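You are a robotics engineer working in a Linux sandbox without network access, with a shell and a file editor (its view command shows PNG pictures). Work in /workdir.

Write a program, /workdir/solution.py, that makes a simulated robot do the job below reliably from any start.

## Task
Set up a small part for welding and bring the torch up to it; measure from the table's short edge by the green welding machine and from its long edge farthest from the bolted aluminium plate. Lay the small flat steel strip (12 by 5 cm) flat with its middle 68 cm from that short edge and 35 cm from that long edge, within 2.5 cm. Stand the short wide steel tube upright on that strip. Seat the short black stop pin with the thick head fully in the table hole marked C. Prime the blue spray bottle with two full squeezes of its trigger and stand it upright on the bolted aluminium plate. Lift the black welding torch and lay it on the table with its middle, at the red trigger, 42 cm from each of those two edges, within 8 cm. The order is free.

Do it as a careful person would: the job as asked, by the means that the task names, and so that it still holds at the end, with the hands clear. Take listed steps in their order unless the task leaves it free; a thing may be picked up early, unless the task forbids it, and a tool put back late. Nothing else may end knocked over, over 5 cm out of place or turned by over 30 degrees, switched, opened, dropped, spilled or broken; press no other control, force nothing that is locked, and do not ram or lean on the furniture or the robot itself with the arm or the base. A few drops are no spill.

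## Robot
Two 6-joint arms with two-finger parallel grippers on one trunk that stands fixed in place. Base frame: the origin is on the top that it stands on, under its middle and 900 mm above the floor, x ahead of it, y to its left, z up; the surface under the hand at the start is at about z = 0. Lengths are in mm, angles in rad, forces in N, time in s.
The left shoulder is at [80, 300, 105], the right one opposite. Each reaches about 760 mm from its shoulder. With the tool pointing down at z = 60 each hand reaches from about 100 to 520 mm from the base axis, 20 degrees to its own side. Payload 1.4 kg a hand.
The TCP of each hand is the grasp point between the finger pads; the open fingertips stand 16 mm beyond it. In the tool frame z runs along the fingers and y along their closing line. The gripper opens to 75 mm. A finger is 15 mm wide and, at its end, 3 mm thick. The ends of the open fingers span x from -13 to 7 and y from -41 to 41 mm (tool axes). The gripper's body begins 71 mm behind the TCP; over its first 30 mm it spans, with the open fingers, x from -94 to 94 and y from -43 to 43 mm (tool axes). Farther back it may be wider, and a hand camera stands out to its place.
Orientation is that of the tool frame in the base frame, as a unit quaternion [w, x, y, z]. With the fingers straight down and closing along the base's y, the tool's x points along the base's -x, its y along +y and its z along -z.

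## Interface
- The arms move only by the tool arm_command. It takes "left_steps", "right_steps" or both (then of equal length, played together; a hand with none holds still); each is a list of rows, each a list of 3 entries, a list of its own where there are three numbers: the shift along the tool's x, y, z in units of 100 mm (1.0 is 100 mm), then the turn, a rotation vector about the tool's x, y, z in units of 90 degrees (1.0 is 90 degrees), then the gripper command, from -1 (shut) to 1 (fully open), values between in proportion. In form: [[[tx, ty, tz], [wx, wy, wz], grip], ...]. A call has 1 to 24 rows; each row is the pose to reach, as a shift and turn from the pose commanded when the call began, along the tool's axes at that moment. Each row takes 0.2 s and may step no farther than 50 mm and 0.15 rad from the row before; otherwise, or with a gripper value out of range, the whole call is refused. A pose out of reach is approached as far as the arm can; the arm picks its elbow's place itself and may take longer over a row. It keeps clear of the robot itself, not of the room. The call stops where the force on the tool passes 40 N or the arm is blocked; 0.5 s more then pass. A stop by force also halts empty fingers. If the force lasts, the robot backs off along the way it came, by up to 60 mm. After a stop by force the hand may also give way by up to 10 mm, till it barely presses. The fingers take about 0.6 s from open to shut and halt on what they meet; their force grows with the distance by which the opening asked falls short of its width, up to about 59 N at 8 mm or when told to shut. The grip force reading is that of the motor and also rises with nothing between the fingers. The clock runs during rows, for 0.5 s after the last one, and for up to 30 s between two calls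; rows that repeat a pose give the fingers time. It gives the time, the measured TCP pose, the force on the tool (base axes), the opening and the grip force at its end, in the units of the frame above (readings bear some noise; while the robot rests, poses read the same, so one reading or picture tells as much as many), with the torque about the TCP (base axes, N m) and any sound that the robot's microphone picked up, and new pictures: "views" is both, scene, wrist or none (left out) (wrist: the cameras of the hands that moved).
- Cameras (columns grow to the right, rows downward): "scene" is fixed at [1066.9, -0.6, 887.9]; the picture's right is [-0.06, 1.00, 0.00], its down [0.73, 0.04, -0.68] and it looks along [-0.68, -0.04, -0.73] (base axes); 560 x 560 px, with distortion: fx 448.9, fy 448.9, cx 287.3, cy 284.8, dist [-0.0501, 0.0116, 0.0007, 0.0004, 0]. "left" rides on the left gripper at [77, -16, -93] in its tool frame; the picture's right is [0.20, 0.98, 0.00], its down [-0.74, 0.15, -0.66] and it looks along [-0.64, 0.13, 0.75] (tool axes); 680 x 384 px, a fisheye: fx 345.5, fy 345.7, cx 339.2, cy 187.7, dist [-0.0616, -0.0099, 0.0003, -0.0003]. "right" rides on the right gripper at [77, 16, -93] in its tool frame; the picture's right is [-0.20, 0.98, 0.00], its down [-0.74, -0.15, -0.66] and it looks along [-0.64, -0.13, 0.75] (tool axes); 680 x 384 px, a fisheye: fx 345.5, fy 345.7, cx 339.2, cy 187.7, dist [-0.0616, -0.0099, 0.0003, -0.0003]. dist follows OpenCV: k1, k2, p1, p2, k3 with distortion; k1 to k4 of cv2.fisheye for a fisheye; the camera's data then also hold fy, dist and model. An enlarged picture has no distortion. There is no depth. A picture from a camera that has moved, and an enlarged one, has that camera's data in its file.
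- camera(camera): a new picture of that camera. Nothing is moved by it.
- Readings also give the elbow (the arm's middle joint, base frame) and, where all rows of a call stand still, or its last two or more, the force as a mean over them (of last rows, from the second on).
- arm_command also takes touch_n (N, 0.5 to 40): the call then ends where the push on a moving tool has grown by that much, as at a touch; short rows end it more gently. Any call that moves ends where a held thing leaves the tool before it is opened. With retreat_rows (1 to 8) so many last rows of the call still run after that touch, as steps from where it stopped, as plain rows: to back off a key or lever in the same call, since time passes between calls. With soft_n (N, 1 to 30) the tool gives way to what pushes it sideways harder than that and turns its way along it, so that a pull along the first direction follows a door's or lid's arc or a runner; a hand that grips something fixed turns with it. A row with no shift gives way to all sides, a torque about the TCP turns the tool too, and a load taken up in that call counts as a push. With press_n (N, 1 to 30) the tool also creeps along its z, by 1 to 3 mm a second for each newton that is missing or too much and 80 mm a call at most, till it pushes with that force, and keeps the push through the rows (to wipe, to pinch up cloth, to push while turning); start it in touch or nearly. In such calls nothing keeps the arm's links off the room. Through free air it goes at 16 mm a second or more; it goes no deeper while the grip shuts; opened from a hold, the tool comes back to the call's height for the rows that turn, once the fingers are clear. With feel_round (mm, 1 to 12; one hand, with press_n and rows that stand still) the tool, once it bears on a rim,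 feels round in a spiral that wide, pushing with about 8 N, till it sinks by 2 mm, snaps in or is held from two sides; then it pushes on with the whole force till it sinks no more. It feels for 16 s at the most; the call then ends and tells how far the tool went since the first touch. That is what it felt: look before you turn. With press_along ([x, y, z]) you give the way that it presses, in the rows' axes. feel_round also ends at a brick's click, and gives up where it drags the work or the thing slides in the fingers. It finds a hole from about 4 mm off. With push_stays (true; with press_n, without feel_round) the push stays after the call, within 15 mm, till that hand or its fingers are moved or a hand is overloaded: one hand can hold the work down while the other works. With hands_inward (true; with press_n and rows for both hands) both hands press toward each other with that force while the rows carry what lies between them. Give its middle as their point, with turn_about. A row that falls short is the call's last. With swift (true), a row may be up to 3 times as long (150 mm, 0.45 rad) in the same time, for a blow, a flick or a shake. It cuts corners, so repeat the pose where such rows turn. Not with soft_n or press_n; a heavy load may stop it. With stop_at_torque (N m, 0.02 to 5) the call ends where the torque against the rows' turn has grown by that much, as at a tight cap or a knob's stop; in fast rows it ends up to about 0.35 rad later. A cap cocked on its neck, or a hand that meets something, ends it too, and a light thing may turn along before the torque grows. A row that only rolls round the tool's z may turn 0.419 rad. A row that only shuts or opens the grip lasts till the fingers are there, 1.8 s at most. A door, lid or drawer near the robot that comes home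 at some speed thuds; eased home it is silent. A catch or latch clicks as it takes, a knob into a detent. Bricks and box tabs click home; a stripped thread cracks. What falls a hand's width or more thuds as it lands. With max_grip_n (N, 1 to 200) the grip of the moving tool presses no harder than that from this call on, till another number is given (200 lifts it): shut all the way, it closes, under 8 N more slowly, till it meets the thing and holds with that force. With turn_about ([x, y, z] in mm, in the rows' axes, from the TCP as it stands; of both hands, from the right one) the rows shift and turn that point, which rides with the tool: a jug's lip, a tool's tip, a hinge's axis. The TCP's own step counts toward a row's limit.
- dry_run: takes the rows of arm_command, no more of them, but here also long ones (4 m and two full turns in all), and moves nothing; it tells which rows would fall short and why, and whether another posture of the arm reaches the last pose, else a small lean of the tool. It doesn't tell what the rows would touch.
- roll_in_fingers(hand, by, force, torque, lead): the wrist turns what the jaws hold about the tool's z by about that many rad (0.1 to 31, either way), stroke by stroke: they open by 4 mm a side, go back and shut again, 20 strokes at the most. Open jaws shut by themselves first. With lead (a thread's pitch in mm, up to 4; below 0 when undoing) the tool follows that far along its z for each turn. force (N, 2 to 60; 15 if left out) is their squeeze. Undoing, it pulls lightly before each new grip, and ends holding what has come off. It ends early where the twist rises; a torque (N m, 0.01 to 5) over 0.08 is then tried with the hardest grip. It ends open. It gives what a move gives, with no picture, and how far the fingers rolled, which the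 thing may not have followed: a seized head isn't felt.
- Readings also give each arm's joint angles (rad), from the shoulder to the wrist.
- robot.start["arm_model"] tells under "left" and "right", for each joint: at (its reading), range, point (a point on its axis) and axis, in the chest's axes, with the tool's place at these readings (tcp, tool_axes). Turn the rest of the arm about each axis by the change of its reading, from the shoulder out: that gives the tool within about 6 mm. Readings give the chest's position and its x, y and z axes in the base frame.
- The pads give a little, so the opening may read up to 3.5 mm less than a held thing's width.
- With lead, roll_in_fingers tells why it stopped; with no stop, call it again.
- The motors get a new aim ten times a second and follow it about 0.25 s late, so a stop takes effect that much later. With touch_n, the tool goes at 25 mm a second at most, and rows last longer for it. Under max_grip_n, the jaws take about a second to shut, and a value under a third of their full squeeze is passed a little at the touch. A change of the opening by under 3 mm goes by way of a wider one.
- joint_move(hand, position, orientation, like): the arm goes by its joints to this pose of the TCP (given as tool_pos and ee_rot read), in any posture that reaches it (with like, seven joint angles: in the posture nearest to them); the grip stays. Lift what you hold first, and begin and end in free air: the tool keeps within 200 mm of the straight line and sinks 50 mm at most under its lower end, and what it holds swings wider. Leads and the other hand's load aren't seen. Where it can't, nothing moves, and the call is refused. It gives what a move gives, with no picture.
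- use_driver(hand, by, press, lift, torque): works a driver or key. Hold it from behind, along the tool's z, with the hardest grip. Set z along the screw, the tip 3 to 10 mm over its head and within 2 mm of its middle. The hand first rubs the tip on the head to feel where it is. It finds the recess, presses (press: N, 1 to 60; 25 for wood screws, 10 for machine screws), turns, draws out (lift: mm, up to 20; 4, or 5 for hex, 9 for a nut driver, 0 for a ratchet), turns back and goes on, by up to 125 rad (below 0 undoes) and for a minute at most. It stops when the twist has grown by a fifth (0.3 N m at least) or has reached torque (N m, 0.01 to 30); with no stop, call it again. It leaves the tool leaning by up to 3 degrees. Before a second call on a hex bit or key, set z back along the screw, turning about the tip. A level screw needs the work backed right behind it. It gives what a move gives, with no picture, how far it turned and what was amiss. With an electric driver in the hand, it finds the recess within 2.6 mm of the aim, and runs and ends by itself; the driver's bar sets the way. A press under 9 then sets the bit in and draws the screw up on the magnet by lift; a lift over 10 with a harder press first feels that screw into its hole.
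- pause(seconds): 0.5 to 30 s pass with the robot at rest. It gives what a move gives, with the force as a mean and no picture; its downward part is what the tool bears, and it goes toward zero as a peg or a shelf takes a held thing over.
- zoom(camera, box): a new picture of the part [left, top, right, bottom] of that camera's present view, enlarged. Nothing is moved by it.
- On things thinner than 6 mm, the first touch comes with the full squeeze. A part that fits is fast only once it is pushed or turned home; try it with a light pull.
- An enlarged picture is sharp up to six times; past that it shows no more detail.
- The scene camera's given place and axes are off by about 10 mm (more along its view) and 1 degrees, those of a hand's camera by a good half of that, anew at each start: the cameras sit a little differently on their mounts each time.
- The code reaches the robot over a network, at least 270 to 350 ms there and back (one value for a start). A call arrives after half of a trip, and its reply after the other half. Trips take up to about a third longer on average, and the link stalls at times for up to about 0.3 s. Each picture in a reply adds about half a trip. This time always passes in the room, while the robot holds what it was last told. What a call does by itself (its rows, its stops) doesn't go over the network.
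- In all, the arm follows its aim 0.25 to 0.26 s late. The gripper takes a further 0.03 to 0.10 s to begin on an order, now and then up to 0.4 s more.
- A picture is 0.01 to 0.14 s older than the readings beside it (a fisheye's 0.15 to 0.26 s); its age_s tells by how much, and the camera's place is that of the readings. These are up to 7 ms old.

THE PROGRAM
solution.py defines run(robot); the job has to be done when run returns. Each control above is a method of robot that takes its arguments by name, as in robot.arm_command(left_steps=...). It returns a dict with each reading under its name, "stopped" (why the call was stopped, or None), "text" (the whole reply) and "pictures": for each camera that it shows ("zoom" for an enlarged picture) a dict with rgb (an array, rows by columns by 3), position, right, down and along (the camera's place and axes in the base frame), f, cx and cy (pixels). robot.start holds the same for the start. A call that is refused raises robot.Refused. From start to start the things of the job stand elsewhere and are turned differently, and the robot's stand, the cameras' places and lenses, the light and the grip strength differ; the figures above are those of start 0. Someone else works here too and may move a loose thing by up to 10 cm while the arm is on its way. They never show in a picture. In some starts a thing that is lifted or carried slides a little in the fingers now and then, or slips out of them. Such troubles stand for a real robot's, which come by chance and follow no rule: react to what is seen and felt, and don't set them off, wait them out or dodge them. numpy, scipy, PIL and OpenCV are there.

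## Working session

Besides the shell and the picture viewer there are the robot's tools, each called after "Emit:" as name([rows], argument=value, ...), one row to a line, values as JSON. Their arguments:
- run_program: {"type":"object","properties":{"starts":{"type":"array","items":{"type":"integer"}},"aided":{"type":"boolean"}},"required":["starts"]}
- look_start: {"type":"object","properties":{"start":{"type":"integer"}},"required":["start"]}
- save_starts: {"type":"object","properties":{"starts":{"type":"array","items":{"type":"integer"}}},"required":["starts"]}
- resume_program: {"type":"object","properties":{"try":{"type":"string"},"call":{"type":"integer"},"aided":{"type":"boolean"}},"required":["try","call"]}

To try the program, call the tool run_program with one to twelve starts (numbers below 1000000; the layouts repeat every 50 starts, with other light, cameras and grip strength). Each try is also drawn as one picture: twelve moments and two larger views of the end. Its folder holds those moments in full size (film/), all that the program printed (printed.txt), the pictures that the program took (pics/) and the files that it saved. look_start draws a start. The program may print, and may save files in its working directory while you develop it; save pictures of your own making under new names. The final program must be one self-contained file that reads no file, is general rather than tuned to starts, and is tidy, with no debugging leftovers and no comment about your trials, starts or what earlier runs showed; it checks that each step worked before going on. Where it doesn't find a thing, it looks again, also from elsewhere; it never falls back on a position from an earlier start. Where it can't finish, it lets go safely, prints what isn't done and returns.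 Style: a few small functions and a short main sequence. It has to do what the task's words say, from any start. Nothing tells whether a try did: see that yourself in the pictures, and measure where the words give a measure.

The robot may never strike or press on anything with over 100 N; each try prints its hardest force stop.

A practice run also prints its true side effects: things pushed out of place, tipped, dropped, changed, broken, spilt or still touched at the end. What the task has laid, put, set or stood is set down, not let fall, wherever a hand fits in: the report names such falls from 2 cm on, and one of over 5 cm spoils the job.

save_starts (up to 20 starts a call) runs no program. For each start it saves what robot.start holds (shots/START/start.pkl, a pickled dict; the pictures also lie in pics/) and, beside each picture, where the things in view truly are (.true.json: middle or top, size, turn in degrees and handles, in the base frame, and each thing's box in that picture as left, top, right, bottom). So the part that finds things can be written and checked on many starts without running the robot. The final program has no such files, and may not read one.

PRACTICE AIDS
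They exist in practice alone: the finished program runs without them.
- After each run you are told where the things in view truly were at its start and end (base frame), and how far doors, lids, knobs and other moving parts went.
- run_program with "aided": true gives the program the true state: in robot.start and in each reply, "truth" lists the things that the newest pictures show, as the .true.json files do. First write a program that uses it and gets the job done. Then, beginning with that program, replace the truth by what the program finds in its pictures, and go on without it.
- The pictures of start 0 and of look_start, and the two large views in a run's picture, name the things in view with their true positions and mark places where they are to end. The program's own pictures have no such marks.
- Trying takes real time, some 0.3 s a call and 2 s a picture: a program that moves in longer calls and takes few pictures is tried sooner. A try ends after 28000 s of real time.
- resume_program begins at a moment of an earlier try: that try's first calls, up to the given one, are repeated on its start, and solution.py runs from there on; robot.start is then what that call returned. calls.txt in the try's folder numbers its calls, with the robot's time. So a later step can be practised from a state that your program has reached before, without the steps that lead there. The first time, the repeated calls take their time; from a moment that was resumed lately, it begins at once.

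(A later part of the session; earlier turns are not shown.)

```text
truly, at the start (base frame, mm): welding torch middle [404.0, 88.0, 17.0], turned 118.0 degrees; short stop pin middle [230.0, 0.0, 32.0], turned -90.0 degrees; fixture hole marked C top [332.0, -187.0, -22.0], turned -90.0 degrees; steel coupon middle [349.0, -176.0, 3.0], turned 0.0 degrees; tube offcut middle [180.0, -160.0, 15.0], turned -90.0 degrees; anti-spatter spray middle [457.0, -206.0, 112.0], turned 156.0 degrees; anti-spatter spray trigger middle [485.0, -219.0, 180.0], turned to -0.0 degrees (shut 0.0, open 20.0); aluminium adapter plate top [596.0, -26.0, 13.0], turned -90.0 degrees; pliers handle middle [420.0, 422.0, 125.0], turned to 0.1 degrees (shut 0.0, open 24.0); welding pliers middle [390.0, 430.0, 107.0], turned -13.0 degrees; pendant power switch middle [262.0, -314.0, 64.0], turned to 12.0 degrees (shut -12.0, open 12.0); steel tool stand middle [403.0, 441.0, 59.0], turned -58.0 degrees; voltage trim knob middle [222.0, -314.0, 71.0], turned to -0.0 degrees (shut -90.0, open 90.0); emergency stop button middle [262.0, -429.0, 79.0], slid to 0.0 (shut 0.0, open 5.0); control pendant middle [231.0, -375.0, 33.0], turned -88.0 degrees; jog direction switch middle [227.0, -430.0, 64.0], turned to -12.0 degrees (shut -12.0, open 12.0)
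truly, at the end (base frame, mm): welding torch middle [320.0, 184.0, 17.0], turned 95.0 degrees; welding table top [300.0, -10.0, 0.0], turned -90.0 degrees; short stop pin middle [332.0, -188.0, 10.0], turned -90.0 degrees; fixture hole marked C top [332.0, -187.0, -22.0], turned -90.0 degrees; steel coupon middle [248.0, -80.0, 3.0], turned 15.0 degrees; tube offcut middle [247.0, -81.0, 21.0], turned -90.0 degrees; anti-spatter spray middle [581.0, -48.0, 125.0], turned 160.0 degrees; anti-spatter spray trigger middle [610.0, -58.0, 193.0], turned to -0.0 degrees (shut 0.0, open 20.0); aluminium adapter plate top [596.0, -26.0, 13.0], turned -90.0 degrees; voltage trim knob middle [222.0, -314.0, 71.0], turned to -0.0 degrees (shut -90.0, open 90.0); pendant power switch middle [262.0, -314.0, 64.0], turned to 12.0 degrees (shut -12.0, open 12.0); arc enable button middle [182.0, -324.0, 61.0], slid to -0.0 (shut 0.0, open 2.0); clear button middle [183.0, -359.0, 63.0], slid to -0.0 (shut 0.0, open 2.0); gas test button middle [185.0, -394.0, 61.0], slid to -0.0 (shut 0.0, open 2.0); control pendant middle [231.0, -375.0, 33.0], turned -88.0 degrees; emergency stop button middle [262.0, -429.0, 79.0], slid to 0.0 (shut 0.0, open 5.0)
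truly, parts that move: anti-spatter spray trigger turns from 0 (shut) to 20 (open) degrees: -0 at the start, -0 to 20 on the way, -0 at the end; pliers handle turns from 0 (shut) to 24 (open) degrees: 0.1 at the start, 0.1 to 0.1 on the way, 0.1 at the end; pendant power switch turns from -12 (shut) to 12 (open) degrees: 12 at the start, 12 to 12 on the way, 12 at the end; voltage trim knob turns from -90 (shut) to 90 (open) degrees: -0 at the start, -0 to -0 on the way, -0 at the end; emergency stop button slides from 0 (shut) to 5 (open) mm: 0 at the start, 0 to 0 on the way, 0 at the end; jog direction switch turns from -12 (shut) to 12 (open) degrees: -12 at the start, -12 to -12 on the way, -12 at the end; arc enable button slides from 0 (shut) to 2 (open) mm: -0 at the start, -0 to -0 on the way, -0 at the end; clear button slides from 0 (shut) to 2 (open) mm: -0 at the start, -0 to -0 on the way, -0 at the end

start 628: the program ran to its end; ended at 809 s after 300 calls; force stops 0; side effects: none; picture: runs/036_start628/film.png
truly, at the start (base frame, mm): welding torch middle [404.0, 88.0, 17.0], turned 118.0 degrees; welding table top [300.0, -10.0, 0.0], turned -90.0 degrees; short stop pin middle [230.0, 0.0, 32.0], turned -90.0 degrees; fixture hole marked C top [332.0, -187.0, -22.0], turned -90.0 degrees; steel coupon middle [327.0, -176.0, 3.0], turned 0.0 degrees; tube offcut middle [221.0, -130.0, 15.0], turned -93.0 degrees; anti-spatter spray middle [438.0, -236.0, 112.0], turned 63.0 degrees; anti-spatter spray trigger middle [424.0, -263.0, 180.0], turned to -0.0 degrees (shut 0.0, open 20.0); aluminium adapter plate top [596.0, -26.0, 13.0], turned -90.0 degrees; pendant power switch middle [262.0, -314.0, 64.0], turned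 to 12.0 degrees (shut -12.0, open 12.0); voltage trim knob middle [222.0, -314.0, 71.0], turned to -0.0 degrees (shut -90.0, open 90.0); pliers handle middle [420.0, 422.0, 125.0], turned to 0.1 degrees (shut 0.0, open 24.0); welding pliers middle [390.0, 430.0, 107.0], turned -13.0 degrees; arc enable button middle [182.0, -324.0, 61.0], slid to -0.0 (shut 0.0, open 2.0); emergency stop button middle [262.0, -429.0, 79.0], slid to 0.0 (shut 0.0, open 5.0); control pendant middle [231.0, -375.0, 33.0], turned -88.0 degrees
truly, at the end (base frame, mm): welding torch middle [322.0, 184.0, 17.0], turned 96.0 degrees; welding table top [300.0, -10.0, 0.0], turned -90.0 degrees; short stop pin middle [332.0, -187.0, 10.0], turned -92.0 degrees; fixture hole marked C top [332.0, -187.0, -22.0], turned -90.0 degrees; steel coupon middle [249.0, -79.0, 3.0], turned -105.0 degrees; tube offcut middle [250.0, -79.0, 21.0], turned -73.0 degrees; anti-spatter spray middle [571.0, -41.0, 125.0], turned 24.0 degrees; anti-spatter spray trigger middle [543.0, -54.0, 193.0], turned to -0.0 degrees (shut 0.0, open 20.0); aluminium adapter plate top [596.0, -26.0, 13.0], turned -90.0 degrees; voltage trim knob middle [222.0, -314.0, 71.0], turned to -0.0 degrees (shut -90.0, open 90.0); pendant power switch middle [262.0, -314.0, 64.0], turned to 12.0 degrees (shut -12.0, open 12.0); arc enable button middle [182.0, -324.0, 61.0], slid to -0.0 (shut 0.0, open 2.0); clear button middle [183.0, -359.0, 63.0], slid to -0.0 (shut 0.0, open 2.0); gas test button middle [185.0, -394.0, 61.0], slid to -0.0 (shut 0.0, open 2.0); control pendant middle [231.0, -375.0, 33.0], turned -88.0 degrees; emergency stop button middle [262.0, -429.0, 79.0], slid to 0.0 (shut 0.0, open 5.0)
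truly, parts that move: anti-spatter spray trigger turns from 0 (shut) to 20 (open) degrees: -0 at the start, -0 to 20 on the way, -0 at the end; pendant power switch turns from -12 (shut) to 12 (open) degrees: 12 at the start, 12 to 12 on the way, 12 at the end; voltage trim knob turns from -90 (shut) to 90 (open) degrees: -0 at the start, -0 to -0 on the way, -0 at the end; pliers handle turns from 0 (shut) to 24 (open) degrees: 0.1 at the start, 0.1 to 0.1 on the way, 0.1 at the end; arc enable button slides from 0 (shut) to 2 (open) mm: -0 at the start, -0 to -0 on the way, -0 at the end; emergency stop button slides from 0 (shut) to 5 (open) mm: 0 at the start, 0 to 0 on the way, 0 at the end; clear button slides from 0 (shut) to 2 (open) mm: -0 at the start, -0 to -0 on the way, -0 at the end; gas test button slides from 0 (shut) to 2 (open) mm: -0 at the start, -0 to -0 on the way, -0 at the end

start 706: the program ran to its end; ended at 606 s after 267 calls; force stops 0; side effects: none; picture: runs/036_start706/film.png
truly, at the start (base frame, mm): welding torch middle [404.0, 88.0, 17.0], turned 118.0 degrees; welding table top [300.0, -10.0, 0.0], turned -90.0 degrees; short stop pin middle [230.0, 0.0, 32.0], turned -90.0 degrees; fixture hole marked C top [332.0, -187.0, -22.0], turned -90.0 degrees; steel coupon middle [239.0, -219.0, 3.0], turned 0.0 degrees; tube offcut middle [180.0, -160.0, 15.0], turned -90.0 degrees; anti-spatter spray middle [440.0, -240.0, 112.0], turned 150.0 degrees; anti-spatter spray trigger middle [467.0, -256.0, 180.0], turned to -0.0 degrees (shut 0.0, open 20.0); aluminium adapter plate top [596.0, -26.0, 13.0], turned -90.0 degrees; pendant power switch middle [262.0, -314.0, 64.0], turned to 12.0 degrees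 (shut -12.0, open 12.0); voltage trim knob middle [222.0, -314.0, 71.0], turned to -0.0 degrees (shut -90.0, open 90.0); pliers handle middle [420.0, 422.0, 125.0], turned to 0.1 degrees (shut 0.0, open 24.0); welding pliers middle [390.0, 430.0, 107.0], turned -13.0 degrees; arc enable button middle [182.0, -324.0, 61.0], slid to -0.0 (shut 0.0, open 2.0); emergency stop button middle [262.0, -429.0, 79.0], slid to 0.0 (shut 0.0, open 5.0); control pendant middle [231.0, -375.0, 33.0], turned -88.0 degrees
truly, at the end (base frame, mm): welding torch middle [322.0, 183.0, 17.0], turned 97.0 degrees; welding table top [300.0, -10.0, 0.0], turned -90.0 degrees; short stop pin middle [332.0, -187.0, 10.0], turned -89.0 degrees; fixture hole marked C top [332.0, -187.0, -22.0], turned -90.0 degrees; steel coupon middle [250.0, -80.0, 3.0], turned 15.0 degrees; tube offcut middle [249.0, -81.0, 21.0], turned -90.0 degrees; anti-spatter spray middle [589.0, -35.0, 125.0], turned -160.0 degrees; anti-spatter spray trigger middle [618.0, -25.0, 193.0], turned to -0.0 degrees (shut 0.0, open 20.0); aluminium adapter plate top [596.0, -26.0, 13.0], turned -90.0 degrees; voltage trim knob middle [222.0, -314.0, 71.0], turned to -0.0 degrees (shut -90.0, open 90.0); pendant power switch middle [262.0, -314.0, 64.0], turned to 12.0 degrees (shut -12.0, open 12.0); arc enable button middle [182.0, -324.0, 61.0], slid to -0.0 (shut 0.0, open 2.0); clear button middle [183.0, -359.0, 63.0], slid to -0.0 (shut 0.0, open 2.0); gas test button middle [185.0, -394.0, 61.0], slid to -0.0 (shut 0.0, open 2.0); control pendant middle [231.0, -375.0, 33.0], turned -88.0 degrees; emergency stop button middle [262.0, -429.0, 79.0], slid to 0.0 (shut 0.0, open 5.0)
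truly, parts that move: anti-spatter spray trigger turns from 0 (shut) to 20 (open) degrees: -0 at the start, -0 to 20 on the way, -0 at the end; pendant power switch turns from -12 (shut) to 12 (open) degrees: 12 at the start, 12 to 12 on the way, 12 at the end; voltage trim knob turns from -90 (shut) to 90 (open) degrees: -0 at the start, -0 to -0 on the way, -0 at the end; pliers handle turns from 0 (shut) to 24 (open) degrees: 0.1 at the start, 0.1 to 0.1 on the way, 0.1 at the end; arc enable button slides from 0 (shut) to 2 (open) mm: -0 at the start, -0 to -0 on the way, -0 at the end; emergency stop button slides from 0 (shut) to 5 (open) mm: 0 at the start, 0 to 0 on the way, 0 at the end; clear button slides from 0 (shut) to 2 (open) mm: -0 at the start, -0 to -0 on the way, -0 at the end; gas test button slides from 0 (shut) to 2 (open) mm: -0 at the start, -0 to -0 on the way, -0 at the end

start 1010: the program ran to its end; ended at 633 s after 273 calls; force stops 0; side effects: none; picture: runs/036_start1010/film.png
truly, at the start (base frame, mm): welding torch middle [404.0, 138.0, 17.0], turned 118.0 degrees; welding table top [300.0, 40.0, 0.0], turned -90.0 degrees; short stop pin middle [230.0, 50.0, 32.0], turned -90.0 degrees; fixture hole marked C top [332.0, -137.0, -22.0], turned -90.0 degrees; steel coupon middle [292.0, -107.0, 3.0], turned 0.0 degrees; tube offcut middle [196.0, -111.0, 15.0], turned -3.0 degrees; anti-spatter spray middle [452.0, -203.0, 112.0], turned 109.0 degrees; anti-spatter spray trigger middle [462.0, -232.0, 180.0], turned to -0.0 degrees (shut 0.0, open 20.0); aluminium adapter plate top [596.0, 24.0, 13.0], turned -90.0 degrees; pendant power switch middle [262.0, -264.0, 64.0], turned to 12.0 degrees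 (shut -12.0, open 12.0); emergency stop button middle [262.0, -379.0, 79.0], slid to 0.0 (shut 0.0, open 5.0); voltage trim knob middle [222.0, -264.0, 71.0], turned to -0.0 degrees (shut -90.0, open 90.0); control pendant middle [231.0, -325.0, 33.0], turned -88.0 degrees; jog direction switch middle [227.0, -380.0, 64.0], turned to -12.0 degrees (shut -12.0, open 12.0); clear button middle [183.0, -309.0, 63.0], slid to -0.0 (shut 0.0, open 2.0); arc enable button middle [182.0, -274.0, 61.0], slid to -0.0 (shut 0.0, open 2.0)
truly, at the end (base frame, mm): welding torch middle [318.0, 234.0, 17.0], turned 97.0 degrees; welding table top [300.0, 40.0, 0.0], turned -90.0 degrees; short stop pin middle [332.0, -138.0, 10.0], turned -90.0 degrees; fixture hole marked C top [332.0, -137.0, -22.0], turned -90.0 degrees; steel coupon middle [251.0, -30.0, 3.0], turned 15.0 degrees; tube offcut middle [250.0, -32.0, 21.0], turned -3.0 degrees; anti-spatter spray middle [580.0, -2.0, 125.0], turned 110.0 degrees; anti-spatter spray trigger middle [590.0, -31.0, 193.0], turned to -0.0 degrees (shut 0.0, open 20.0); aluminium adapter plate top [596.0, 24.0, 13.0], turned -90.0 degrees; emergency stop button middle [262.0, -379.0, 79.0], slid to 0.0 (shut 0.0, open 5.0); voltage trim knob middle [222.0, -264.0, 71.0], turned to -0.0 degrees (shut -90.0, open 90.0); jog direction switch middle [227.0, -380.0, 64.0], turned to -12.0 degrees (shut -12.0, open 12.0); pendant power switch middle [262.0, -264.0, 64.0], turned to 12.0 degrees (shut -12.0, open 12.0); clear button middle [183.0, -309.0, 63.0], slid to -0.0 (shut 0.0, open 2.0); gas test button middle [185.0, -344.0, 61.0], slid to -0.0 (shut 0.0, open 2.0); control pendant middle [231.0, -325.0, 33.0], turned -88.0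 degrees
truly, parts that move: anti-spatter spray trigger turns from 0 (shut) to 20 (open) degrees: -0 at the start, -0 to 20 on the way, -0 at the end; pendant power switch turns from -12 (shut) to 12 (open) degrees: 12 at the start, 12 to 12 on the way, 12 at the end; emergency stop button slides from 0 (shut) to 5 (open) mm: 0 at the start, 0 to 0 on the way, 0 at the end; voltage trim knob turns from -90 (shut) to 90 (open) degrees: -0 at the start, -0 to -0 on the way, -0 at the end; jog direction switch turns from -12 (shut) to 12 (open) degrees: -12 at the start, -12 to -12 on the way, -12 at the end; clear button slides from 0 (shut) to 2 (open) mm: -0 at the start, -0 to -0 on the way, -0 at the end; arc enable button slides from 0 (shut) to 2 (open) mm: -0 at the start, -0 to -0 on the way, -0 at the end; gas test button slides from 0 (shut) to 2 (open) mm: -0 at the start, -0 to -0 on the way, -0 at the end

start 1202: the program ran to its end; ended at 720 s after 304 calls; force stops 0; side effects: none; picture: runs/036_start1202/film.png
truly, at the start (base frame, mm): welding torch middle [404.0, 38.0, 17.0], turned 118.0 degrees; welding table top [300.0, -60.0, 0.0], turned -90.0 degrees; short stop pin middle [230.0, -50.0, 32.0], turned -90.0 degrees; fixture hole marked C top [332.0, -237.0, -22.0], turned -90.0 degrees; steel coupon middle [277.0, -209.0, 3.0], turned 0.0 degrees; tube offcut middle [165.0, -225.0, 15.0], turned 91.0 degrees; anti-spatter spray middle [413.0, -242.0, 112.0], turned -178.0 degrees; anti-spatter spray trigger middle [444.0, -241.0, 180.0], turned to -0.0 degrees (shut 0.0, open 20.0); aluminium adapter plate top [596.0, -76.0, 13.0], turned -90.0 degrees; pliers handle middle [420.0, 372.0, 125.0], turned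 to 0.1 degrees (shut 0.0, open 24.0); welding pliers middle [390.0, 380.0, 107.0], turned -13.0 degrees; pendant power switch middle [262.0, -364.0, 64.0], turned to 12.0 degrees (shut -12.0, open 12.0); emergency stop button middle [262.0, -479.0, 79.0], slid to 0.0 (shut 0.0, open 5.0); low bench clamp pad middle [509.0, -449.0, 88.0], turned to -0.0 degrees (shut -25.0, open 35.0); steel tool stand middle [403.0, 391.0, 59.0], turned -58.0 degrees; jog direction switch middle [227.0, -480.0, 64.0], turned to -12.0 degrees (shut -12.0, open 12.0)
truly, at the end (base frame, mm): welding torch middle [322.0, 136.0, 17.0], turned 95.0 degrees; welding table top [300.0, -60.0, 0.0], turned -90.0 degrees; short stop pin middle [332.0, -237.0, 10.0], turned -90.0 degrees; fixture hole marked C top [332.0, -237.0, -22.0], turned -90.0 degrees; steel coupon middle [250.0, -130.0, 3.0], turned 15.0 degrees; tube offcut middle [249.0, -130.0, 21.0], turned 91.0 degrees; anti-spatter spray middle [591.0, -83.0, 125.0], turned -165.0 degrees; anti-spatter spray trigger middle [620.0, -74.0, 193.0], turned to -0.0 degrees (shut 0.0, open 20.0); aluminium adapter plate top [596.0, -76.0, 13.0], turned -90.0 degrees; voltage trim knob middle [222.0, -364.0, 71.0], turned to -0.0 degrees (shut -90.0, open 90.0); arc enable button middle [182.0, -374.0, 61.0], slid to -0.0 (shut 0.0, open 2.0); pendant power switch middle [262.0, -364.0, 64.0], turned to 12.0 degrees (shut -12.0, open 12.0); clear button middle [183.0, -409.0, 63.0], slid to -0.0 (shut 0.0, open 2.0); gas test button middle [185.0, -444.0, 61.0], slid to -0.0 (shut 0.0, open 2.0); control pendant middle [231.0, -425.0, 33.0], turned -88.0 degrees; wire jog button middle [186.0, -479.0, 61.0], slid to -0.0 (shut 0.0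, open 2.0)
truly, parts that move: anti-spatter spray trigger turns from 0 (shut) to 20 (open) degrees: -0 at the start, -0 to 20 on the way, -0 at the end; pliers handle turns from 0 (shut) to 24 (open) degrees: 0.1 at the start, 0.1 to 0.1 on the way, 0.1 at the end; pendant power switch turns from -12 (shut) to 12 (open) degrees: 12 at the start, 12 to 12 on the way, 12 at the end; emergency stop button slides from 0 (shut) to 5 (open) mm: 0 at the start, 0 to 0 on the way, 0 at the end; low bench clamp pad turns from -25 (shut) to 35 (open) degrees: -0 at the start, -0 to -0 on the way, -0 at the end; jog direction switch turns from -12 (shut) to 12 (open) degrees: -12 at the start, -12 to -12 on the way, -12 at the end; clear button slides from 0 (shut) to 2 (open) mm: -0 at the start, -0 to -0 on the way, -0 at the end; gas test button slides from 0 (shut) to 2 (open) mm: -0 at the start, -0 to -0 on the way, -0 at the end

start 1122: the program ran to its end; ended at 901 s after 359 calls; force stops 0; side effects: none; picture: runs/036_start1122/film.png
truly, at the start (base frame, mm): welding torch middle [404.0, 88.0, 17.0], turned 118.0 degrees; short stop pin middle [230.0, 0.0, 32.0], turned -90.0 degrees; fixture hole marked C top [332.0, -187.0, -22.0], turned -90.0 degrees; steel coupon middle [290.0, -172.0, 3.0], turned 0.0 degrees; tube offcut middle [201.0, -168.0, 15.0], turned -91.0 degrees; anti-spatter spray middle [422.0, -253.0, 112.0], turned 24.0 degrees; anti-spatter spray trigger middle [394.0, -265.0, 180.0], turned to -0.0 degrees (shut 0.0, open 20.0); aluminium adapter plate top [596.0, -26.0, 13.0], turned -90.0 degrees; pliers handle middle [420.0, 422.0, 125.0], turned to 0.1 degrees (shut 0.0, open 24.0); emergency stop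 button middle [262.0, -429.0, 79.0], slid to 0.0 (shut 0.0, open 5.0); welding pliers middle [390.0, 430.0, 107.0], turned -13.0 degrees; low bench clamp pad middle [509.0, -399.0, 88.0], turned to -0.0 degrees (shut -25.0, open 35.0); pendant power switch middle [262.0, -314.0, 64.0], turned to 12.0 degrees (shut -12.0, open 12.0); jog direction switch middle [227.0, -430.0, 64.0], turned to -12.0 degrees (shut -12.0, open 12.0); steel tool stand middle [403.0, 441.0, 59.0], turned -58.0 degrees; control pendant middle [231.0, -375.0, 33.0], turned -88.0 degrees
truly, at the end (base frame, mm): welding torch middle [324.0, 185.0, 17.0], turned 96.0 degrees; welding table top [300.0, -10.0, 0.0], turned -90.0 degrees; short stop pin middle [332.0, -188.0, 10.0], turned -90.0 degrees; fixture hole marked C top [332.0, -187.0, -22.0], turned -90.0 degrees; steel coupon middle [249.0, -81.0, 3.0], turned 15.0 degrees; tube offcut middle [249.0, -80.0, 21.0], turned -91.0 degrees; anti-spatter spray middle [571.0, -40.0, 125.0], turned 24.0 degrees; anti-spatter spray trigger middle [543.0, -52.0, 193.0], turned to -0.0 degrees (shut 0.0, open 20.0); aluminium adapter plate top [596.0, -26.0, 13.0], turned -90.0 degrees; voltage trim knob middle [222.0, -314.0, 71.0], turned to -0.0 degrees (shut -90.0, open 90.0); pendant power switch middle [262.0, -314.0, 64.0], turned to 12.0 degrees (shut -12.0, open 12.0); arc enable button middle [182.0, -324.0, 61.0], slid to -0.0 (shut 0.0, open 2.0); clear button middle [183.0, -359.0, 63.0], slid to -0.0 (shut 0.0, open 2.0); gas test button middle [185.0, -394.0, 61.0], slid to -0.0 (shut 0.0, open 2.0); control pendant middle [231.0, -375.0, 33.0], turned -88.0 degrees; emergency stop button middle [262.0, -429.0, 79.0], slid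 to 0.0 (shut 0.0, open 5.0)
truly, parts that move: anti-spatter spray trigger turns from 0 (shut) to 20 (open) degrees: -0 at the start, -0 to 20 on the way, -0 at the end; pliers handle turns from 0 (shut) to 24 (open) degrees: 0.1 at the start, 0.1 to 0.1 on the way, 0.1 at the end; emergency stop button slides from 0 (shut) to 5 (open) mm: 0 at the start, 0 to 0 on the way, 0 at the end; low bench clamp pad turns from -25 (shut) to 35 (open) degrees: -0 at the start, -0 to -0 on the way, -0 at the end; pendant power switch turns from -12 (shut) to 12 (open) degrees: 12 at the start, 12 to 12 on the way, 12 at the end; jog direction switch turns from -12 (shut) to 12 (open) degrees: -12 at the start, -12 to -12 on the way, -12 at the end; voltage trim knob turns from -90 (shut) to 90 (open) degrees: -0 at the start, -0 to -0 on the way, -0 at the end; torch trigger turns from 0 (shut) to 9 (open) degrees: -0 at the start, -0 to -0 on the way, -0 at the end
```

```bash
cd /workdir && cat lg.sh && ./lg.sh $(cd runs; ls -d 036_*) | grep -v "green\|bearing False" | cut -c1-200 | head -120
```

```text
#!/bin/bash
# brief log: only the notable lines
for r in "$@"; do echo "== $r"; grep -v '^ *$' /workdir/runs/$r/printed.txt | grep -E "Looking|NOT|LOST|LYING|stop:|dry:|Trace|Error|END|green|NONE|bearing False|squeeze False|SLID|MOVED" | cut -c1-170; done
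== 036_start1001
Looking again: the bottle slipped out
#318 MOVED torch [7. 1. 0.] tilt 90 ['put_down', 'play']
#339 874s END cpu 448
== 036_start1010
#93 MOVED bottle [-7.  1. -1.] tilt 0 ['squeeze', 'play']
#104 MOVED strip [55.  8.  0.] tilt 0 ['play']
#273 633s END cpu 328
== 036_start1054
#252 624s END cpu 318
== 036_start1055
#148 393s ['locate'] tube found 0.57 [102.9  86.5   4. ] yaw 0.0 tilt 0 LYING searched
#150 410s grip tube NONE
#306 741s END cpu 392
== 036_start1061
   #60 stop: None [('right hand out of reach, approached as far as the arm can', "row 1 (row 1: the arm can't take that pose from this posture; short by 0.0 mm and 0.052 
#261 667s END cpu 335
== 036_start1107
#274 688s END cpu 344
== 036_start1117
#255 603s END cpu 285
== 036_start1122
Looking again: the bottle slipped out
   #172 stop: stopped in row 6 (right hand): the held thing left the tool; the comma []
Looking again: the right hand was stopped on its way
#359 901s END cpu 440
== 036_start1168
#263 635s END cpu 331
== 036_start1202
   #121 stop: stopped in row 3 (right hand): the held thing left the tool; the comma []
Looking again: the right hand was stopped on its way
#304 719s END cpu 332
== 036_start628
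Looking again: the bottle slipped out
#300 809s END cpu 428
== 036_start706
#111 MOVED strip [-2. 64.  0.] tilt 0 ['play']
#112 MOVED strip [-1. 18.  0.] tilt 0 ['play']
#267 606s END cpu 314
```

```bash
cd /workdir && cat src/j_handle.py src/k_steps.py
```

```text
# ---------------------------------------------------------------- handling

STRIP_PLACE, TORCH_PLACE = (680, 350), (420, 420)
TORCH_TRIGGER, TORCH_TAIL = (58, -20, 0), (-230, 0, 0)


def holes_in_view(cell, hand, tool):
    """How many open holes the hand's camera would have near it in its picture from this pose."""
    lens, holes = copy(hand.open_views[0]), cell.holes[cell.seen]
    lens.pose = tool @ hand.mount
    lens = lens.without([carry(tool, finger) for finger in fingers(hand.opening, 1.5)])
    return np.sum(lens.shows(lens.project(holes), holes) & (length(lens.local(holes)) < 3 * lens.pose[2, 3]))


def learn_near(cell, hand, goal):
    """A level hand's camera sees no holes: learn the arm's errors near such a goal with the hand rolled on its side."""
    tools = np.array([raised(backed(goal, back), rise) @ pose(axes=turn((0, 0, roll)))
                      for back, rise, roll in product((30, 70, 120), (40, 0, -40), (-1.75, -1.5, 1.5, 1.75))])
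    tools = tools[margins(cell, hand, tools, hand.opening, under_way=True) > 12]
    if goal[2, 2] > -0.6 and len(tools):
        travel(cell, hand, min(tools, key=lambda tool: extent(goal, tool) - 8 * min(holes_in_view(cell, hand, tool), 35)))
        cell.hand_view(hand)


def reach_for(cell, thing, hand, tool, opening):
    """Bring the open fingers round the thing, looking at it on the way; backs out and gives False if it has moved."""
    rest(cell, cell.other(hand))
    learn_near(cell, hand, backed(thing.pose @ tool, BACK))
    travel(cell, hand, backed(thing.pose @ tool, BACK))
    entry = hand.tool()
    for back, leeway in ((NEAR, 12), (0, 8), (0, 5)):
        if locate(cell, thing, hand) > leeway:
            break
        if hand.asked != opening:
            hand.set_grip(opening)
        goal = backed(thing.pose @ tool, back)
        if extent(hand.tool(), goal) > 10 and all(hand.move(backed(goal, 1), touch_n=12) for _ in range(2)):
            break
        hand.settle(goal, 1.3)
    else:
        return True
    withdraw(hand, entry)
    return False


def withdraw(hand, goal=None):
    hand.move(backed(hand.tool(), BACK) if goal is None else goal, 20)
    hand.set_grip(WIDE_OPEN)


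def pick_up(cell, thing, ends):
    """Grip the thing in a way that also suits one of the ends, first making room if need be; gives the hand."""
    for other in cell.placed(thing):
        if thing.flat and thing.distance(at_height(other.place(), 3)[None])[0] < 0:
            move_thing(cell, other, parking(cell, other))
    for _ in range(5):
        choice = choose_grip(cell, thing, ends)
        if choice is None:
            make_room(cell, thing, ends)
            continue
        hand, grip, tool = choice
        thing.tried[hand, grip.opening] += 1
        if reach_for(cell, thing, hand, grip.skew @ tool, grip.opening):
            return take_hold(thing, hand, grip, tool)
    raise Failed(f"no hand got to the {thing.name}")


def take_hold(thing, hand, grip, tool):
    hand.set_grip(0)
    if not -5 < hand.opening - grip.width < 2.5:
        raise Failed(f"the fingers missed the {thing.name}")
    offset = carry(inv(hand.tool()), (thing.pose @ grip.skew @ tool)[:3, 3])
    hand.load, hand.grip, hand.hold = thing, grip, pose(offset * (1, 0, 1)) @ inv(tool)
    thing.left_at, thing.tried = None, Counter()
    return hand


def lift(cell, hand, height=LIFT):
    """Raise the load straight up to this height above what it stood on."""
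    bottom = hand.load.bottom(hand.held()) - ground(cell, hand.load, hand.held())
    if bottom < height - 10:
        hand.move(raised(hand.tool(), height - bottom), 15)
        locate_held(cell, hand)


def set_down(cell, hand, end):
    hand.settle(raised(end, 7 if hand.tool()[2, 2] < -0.7 else 14) @ inv(hand.hold), 1.5)
    hand.press(7, 10)
    if hand.held()[2, 3] > end[2, 3] + 6:
        raise Failed(f"something is in the way under the {hand.load.name}")


def let_go(hand, end):
    """Open the fingers from a load that rests about in this pose, and draw them back."""
    thing, hand.load = hand.load, None
    thing.pose = thing.left_at = nudged(end, gap(end, hand.held()) * (1, 1, 0, 0, 0, 1))
    hand.set_grip(hand.grip.opening)
    withdraw(hand)


def put_down(cell, hand, ends, lower=set_down):
    """Carry the load to the end that suits its hold best, see that the place is as it was, and leave it there."""
    thing = hand.load
    lift(cell, hand)
    merits = end_worths(cell, hand, thing, inv(hand.hold), hand.grip.opening, raised(ends, 3), room_at(cell, thing, ends))
    if merits.max() == -np.inf:
        raise Failed(f"the {thing.name} can't be put down as it is held")
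    end = ends[merits.argmax()]
    travel(cell, hand, raised(end, HOVER - min(thing.bottom(end), 0)) @ inv(hand.hold))
    views = locate_held(cell, hand)
    for other in cell.placed(cell.things["plate"]):
        if other.distance(end[None, :3, 3])[0] < 30:
            spot(cell, other, views)
    if room_at(cell, thing, end[None])[0] < 2 or abs(ground(cell, thing, end) - max(thing.bottom(end), 0)) > 1:
        raise Failed(f"the place for the {thing.name} has changed")
    lower(cell, hand, end)
    let_go(hand, end)
    locate(cell, thing, hand)


def move_thing(cell, thing, ends, lower=set_down):
    put_down(cell, pick_up(cell, thing, ends), ends, lower)


def spun(place):
    return np.array([upright(*place, yaw) for yaw in ALL_ROUND])


def torch_ends(cell, torch):
    """The torch in its place, swung about its stiff cable, so that the cable lies much as it did and doesn't pull it away."""
    place = measured(cell, *TORCH_PLACE)
    yaw = bearing(place - carry(torch.pose, TORCH_TAIL)) - bearing(np.subtract(TORCH_TRIGGER, TORCH_TAIL))
    return np.array([upright(*place, yaw + swing) for swing in (0, -0.05, 0.05)]) @ inv(pose(TORCH_TRIGGER))


def parking(cell, thing, rest=np.eye(4)):
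    """Poses on free spots of the table near the thing, out of the way of the job."""
    spots = cell.holes.reshape(-1, 3) + (PITCH / 2, PITCH / 2, 0)
    spots = spots[(abs(spots - cell.origin - (290, 0, 0)) < (150, 330, 1)).all(1)]
    for place, clear in ((measured(cell, *STRIP_PLACE), 130), (cell.hole_c, 80)):
        spots = spots if place is None else spots[length(spots - place) > clear]
    torch = cell.things["torch"]
    if thing is not torch and torch.pose is not None:
        spots = spots[torch.distance(spots, torch_ends(cell, torch)[0]) > 30 + thing.radius]
    room = room_at(cell, thing, pose(spots) @ upright(0, 0, 0, yaw_of(thing.pose)))
    costs = length(spots - thing.place()) - 10 * np.minimum(room, 70)
    return np.concatenate([spun(spot)[::2] for spot in spots[np.argsort(costs)[:6]]]) @ rest


def movable_if(cell, thing, ends, changed, frame):
    """Whether a hand could move the thing to one of the ends if the changed thing had this pose (None: were gone)."""
    frame, changed.pose = changed.pose, frame
    choice = choose_grip(cell, thing, ends)
    changed.pose = frame
    return choice is not None


def make_room(cell, thing, ends):
    """Move aside what keeps the hands from the thing or its place, or else move the thing to where they can do more with it."""
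    free = parking(cell, thing)
    loose = [other for other in cell.placed(thing) if other.name in ("tube", "pin", "strip")]
    for other in sorted(loose, key=lambda other: other.radius):
        if movable_if(cell, thing, ends, other, None) and choose_grip(cell, other, parking(cell, other)):
            return move_thing(cell, other, parking(cell, other))
    if not thing.stands() and not choose_grip(cell, thing, free):
        lying = parking(cell, thing, min(thing.rests, key=lambda rest: length(rest[2, :3] - thing.pose[2, :3])))
        free = lying[[movable_if(cell, thing, np.r_[ends, free], thing, frame) for frame in lying]]
    if not len(free) or not choose_grip(cell, thing, free):
        raise Failed(f"no hand can move the {thing.name} from where it is")
    return move_thing(cell, thing, free)


def get_clear(cell, hand):
    """Open the fingers and draw them back as far as that gives more room."""
    if hand.load:
        frame = hand.held()
        hand.load.pose, hand.load = upright(*frame[:2, 3], ground(cell, hand.load, frame), yaw_of(frame)), None
    if hand.asked == 0:
        hand.set_grip(max(hand.opening + 20, 50))
    tools = np.array([backed(hand.tool(), back) for back in (0, BACK / 2, BACK)])
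    withdraw(hand, tools[np.minimum(margins(cell, hand, tools, WIDE_OPEN), ROOM).argmax()])


def make_safe(cell):
    """After a mishap: set down what a hand still holds, and get the fingers clear."""
    for hand in cell.hands:
        with suppress(*cell.mishaps):
            if hand.holds():
                put_down(cell, hand, parking(cell, hand.load))
        with suppress(*cell.mishaps):
            if hand.holds():
                hand.press(5, 24)
            if not hand.resting:
                get_clear(cell, hand)


# ---------------------------------------------------------------- the steps of the job

SQUEEZES = backed(tools_at([(15.5, 0, 157.5)], ACROSS, (1.58, 1.68)), 5)
SQUEEZE_FORCE, TRIGGER_IN = 25, (43, 54.5)
PIN_DEPTH = 22.0
PECKS = np.r_[np.zeros((2, 2)), circle(1.7, 6), circle(3.3, 10)]


def best_squeeze(cell, frame):
    """The worth, the hand and the tool pose of the best way to squeeze the trigger of the bottle in this pose."""
    tools, bottle = frame @ SQUEEZES, cell.things["bottle"]
    merits = np.array([worth(cell, hand, tools, WIDE_OPEN, (bottle,)) for hand in cell.hands])
    h, k = np.unravel_index(merits.argmax(), merits.shape)
    return merits.max(), cell.hands[h], SQUEEZES[k]


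def squeeze(hand, frame):
    """Work the trigger once. The hand follows it and sinks a little, so that the bottle stays seated."""
    hand.set_grip(66)
    hand.set_grip(0, SQUEEZE_FORCE, frame[:3, :3] @ (-6, 0, -4))
    hand.set_grip(0, SQUEEZE_FORCE)
    if not TRIGGER_IN[0] < hand.opening < TRIGGER_IN[1]:
        raise Failed("the fingers missed the trigger")
    hand.set_grip(WIDE_OPEN, SQUEEZE_FORCE, frame[:3, :3] @ (6, 0, 0))


def stand_free(cell, bottle, hand, tool):
    """Follow the bottle's foot with the open fingers until the bottle leans on neither of them."""
    for _ in range(4):
        views = unhidden(cell, bottle, [cell.hand_view(hand), cell.scene_view(bottle.place(), bottle.radius + 60)])
        frame = fit_outline(bottle, bottle.pose, views, np.diag([10, 10, 2, 0.05, 0.05, 0.1]), reaches=(12, 8, 5, 3, 2))
        if support(bottle, frame, views) < LEAST:
            raise Failed("the bottle has got away from the fingers")
        bottle.pose = upright(*frame[:2, 3], bottle.pose[2, 3], yaw_of(frame))
        hand.settle(bottle.pose @ tool, 1.5)
        if frame[2, 2] > np.cos(0.03):
            return


def seat(cell, hand, end):
    """Try the pin's tip on the hole, and round about it, until it sinks; then press it home."""
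    for count, shift in enumerate(PECKS):
        above = pose((*shift, PIN_DEPTH + 5)) @ end
        hand.settle(above @ inv(hand.hold), 0.7)
        if count % 6 < 2:
            locate_held(cell, hand)
            hand.settle(above @ inv(hand.hold), 0.7)
        hand.press(6, 7)
        if hand.held()[2, 3] < -6:
            break
    else:
        raise Failed("the pin did not find its hole")
    hand.press(15, 10)
    if hand.held()[2, 3] > 2.5 - PIN_DEPTH:
        locate_held(cell, hand)
    if hand.held()[2, 3] > 2.5 - PIN_DEPTH:
        raise Failed("the pin did not go home")


def stand_bottle(cell, bottle):
    middle = cell.things["plate"].place()
    ends = spun(at_height(middle + 15 * unit(cell.hands[0].foot - middle), cell.things["plate"].top()))
    merits = np.array([best_squeeze(cell, end)[0] for end in ends])
    move_thing(cell, bottle, ends[merits >= merits.max() - 3])


def prime_bottle(cell, bottle):
    if not bottle_stands(cell, bottle) or best_squeeze(cell, bottle.pose)[0] < 8:
        stand_bottle(cell, bottle)
        rest(cell)
    for _ in range(3):
        merit, hand, tool = best_squeeze(cell, bottle.pose)
        if merit > 0 and reach_for(cell, bottle, hand, tool, WIDE_OPEN):
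            break
    else:
        raise Failed("no hand got to the trigger")
    while cell.squeezes < 2:
        squeeze(hand, bottle.pose)
        cell.squeezes += 1
        stand_free(cell, bottle, hand, tool)
    withdraw(hand)
    locate(cell, bottle, hand)


def lay_strip(cell, strip):
    move_thing(cell, strip, spun(measured(cell, *STRIP_PLACE)))


def stand_tube(cell, tube):
    strip = cell.things["strip"]
    if not strip_lies(cell, strip):
        raise Failed("the strip is not in its place")
    move_thing(cell, tube, spun(at_height(strip.place(), strip.top())))


def seat_pin(cell, pin):
    if cell.hole_c is None:
        survey(cell)
    if cell.hole_c is None or pin.pose is None:
        raise Failed("hole C or the pin is not to be seen")
    move_thing(cell, pin, spun(at_height(cell.hole_c, -PIN_DEPTH)), seat)


def lay_torch(cell, torch):
    ends = torch_ends(cell, torch)
    hand = pick_up(cell, torch, ends)
    lift(cell, hand, 60)
    put_down(cell, hand, ends)


def bottle_stands(cell, bottle):
    plate = cell.things["plate"]
    return bottle.stands() and abs(bottle.place() - plate.place())[:2].max() < 60


def bottle_primed(cell, _):
    return cell.squeezes >= 2


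def strip_lies(cell, strip):
    return strip.stands() and length(strip.pose[:3, 3] - measured(cell, *STRIP_PLACE)) < 14


def tube_stands(cell, tube):
    strip = cell.things["strip"]
    return tube.stands() and strip.stands() and (abs(carry(inv(strip.pose), tube.place())[:2]) < (35, 9)).all()


def pin_seated(cell, pin):
    return pin.stands() and cell.hole_c is not None and length(pin.pose[:3, 3] - at_height(cell.hole_c, -PIN_DEPTH)) < 4


def torch_lies(cell, torch):
    return torch.stands() and length(carry(torch.pose, TORCH_TRIGGER) - measured(cell, *TORCH_PLACE)) < 50


Step = namedtuple("Step", "words thing work done")
STEPS = [Step("stand the bottle on the plate", "bottle", stand_bottle, bottle_stands),
         Step("prime the bottle", "bottle", prime_bottle, bottle_primed),
         Step("lay the strip in its place", "strip", lay_strip, strip_lies),
         Step("stand the tube on the strip", "tube", stand_tube, tube_stands),
         Step("seat the pin in hole C", "pin", seat_pin, pin_seated),
         Step("lay the torch in its place", "torch", lay_torch, torch_lies)]
MOST_TRIES, MOST_ROUNDS = 6, 14


def is_done(cell, step):
    """Whether the step's thing was set down by a hand, not just fell there, and is as it should be."""
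    thing = cell.things[step.thing]
    return thing.left_at is not None and cell.measurable() and step.done(cell, thing)


def carry_out(cell, step):
    thing = cell.things[step.thing]
    if thing.pose is None or not cell.measurable():
        raise Failed(f"the {thing.name} or its place is not to be seen")
    step.work(cell, thing)
    rest(cell)
    if not is_done(cell, step):
        raise Failed(f"the try to {step.words} did not work out")
```

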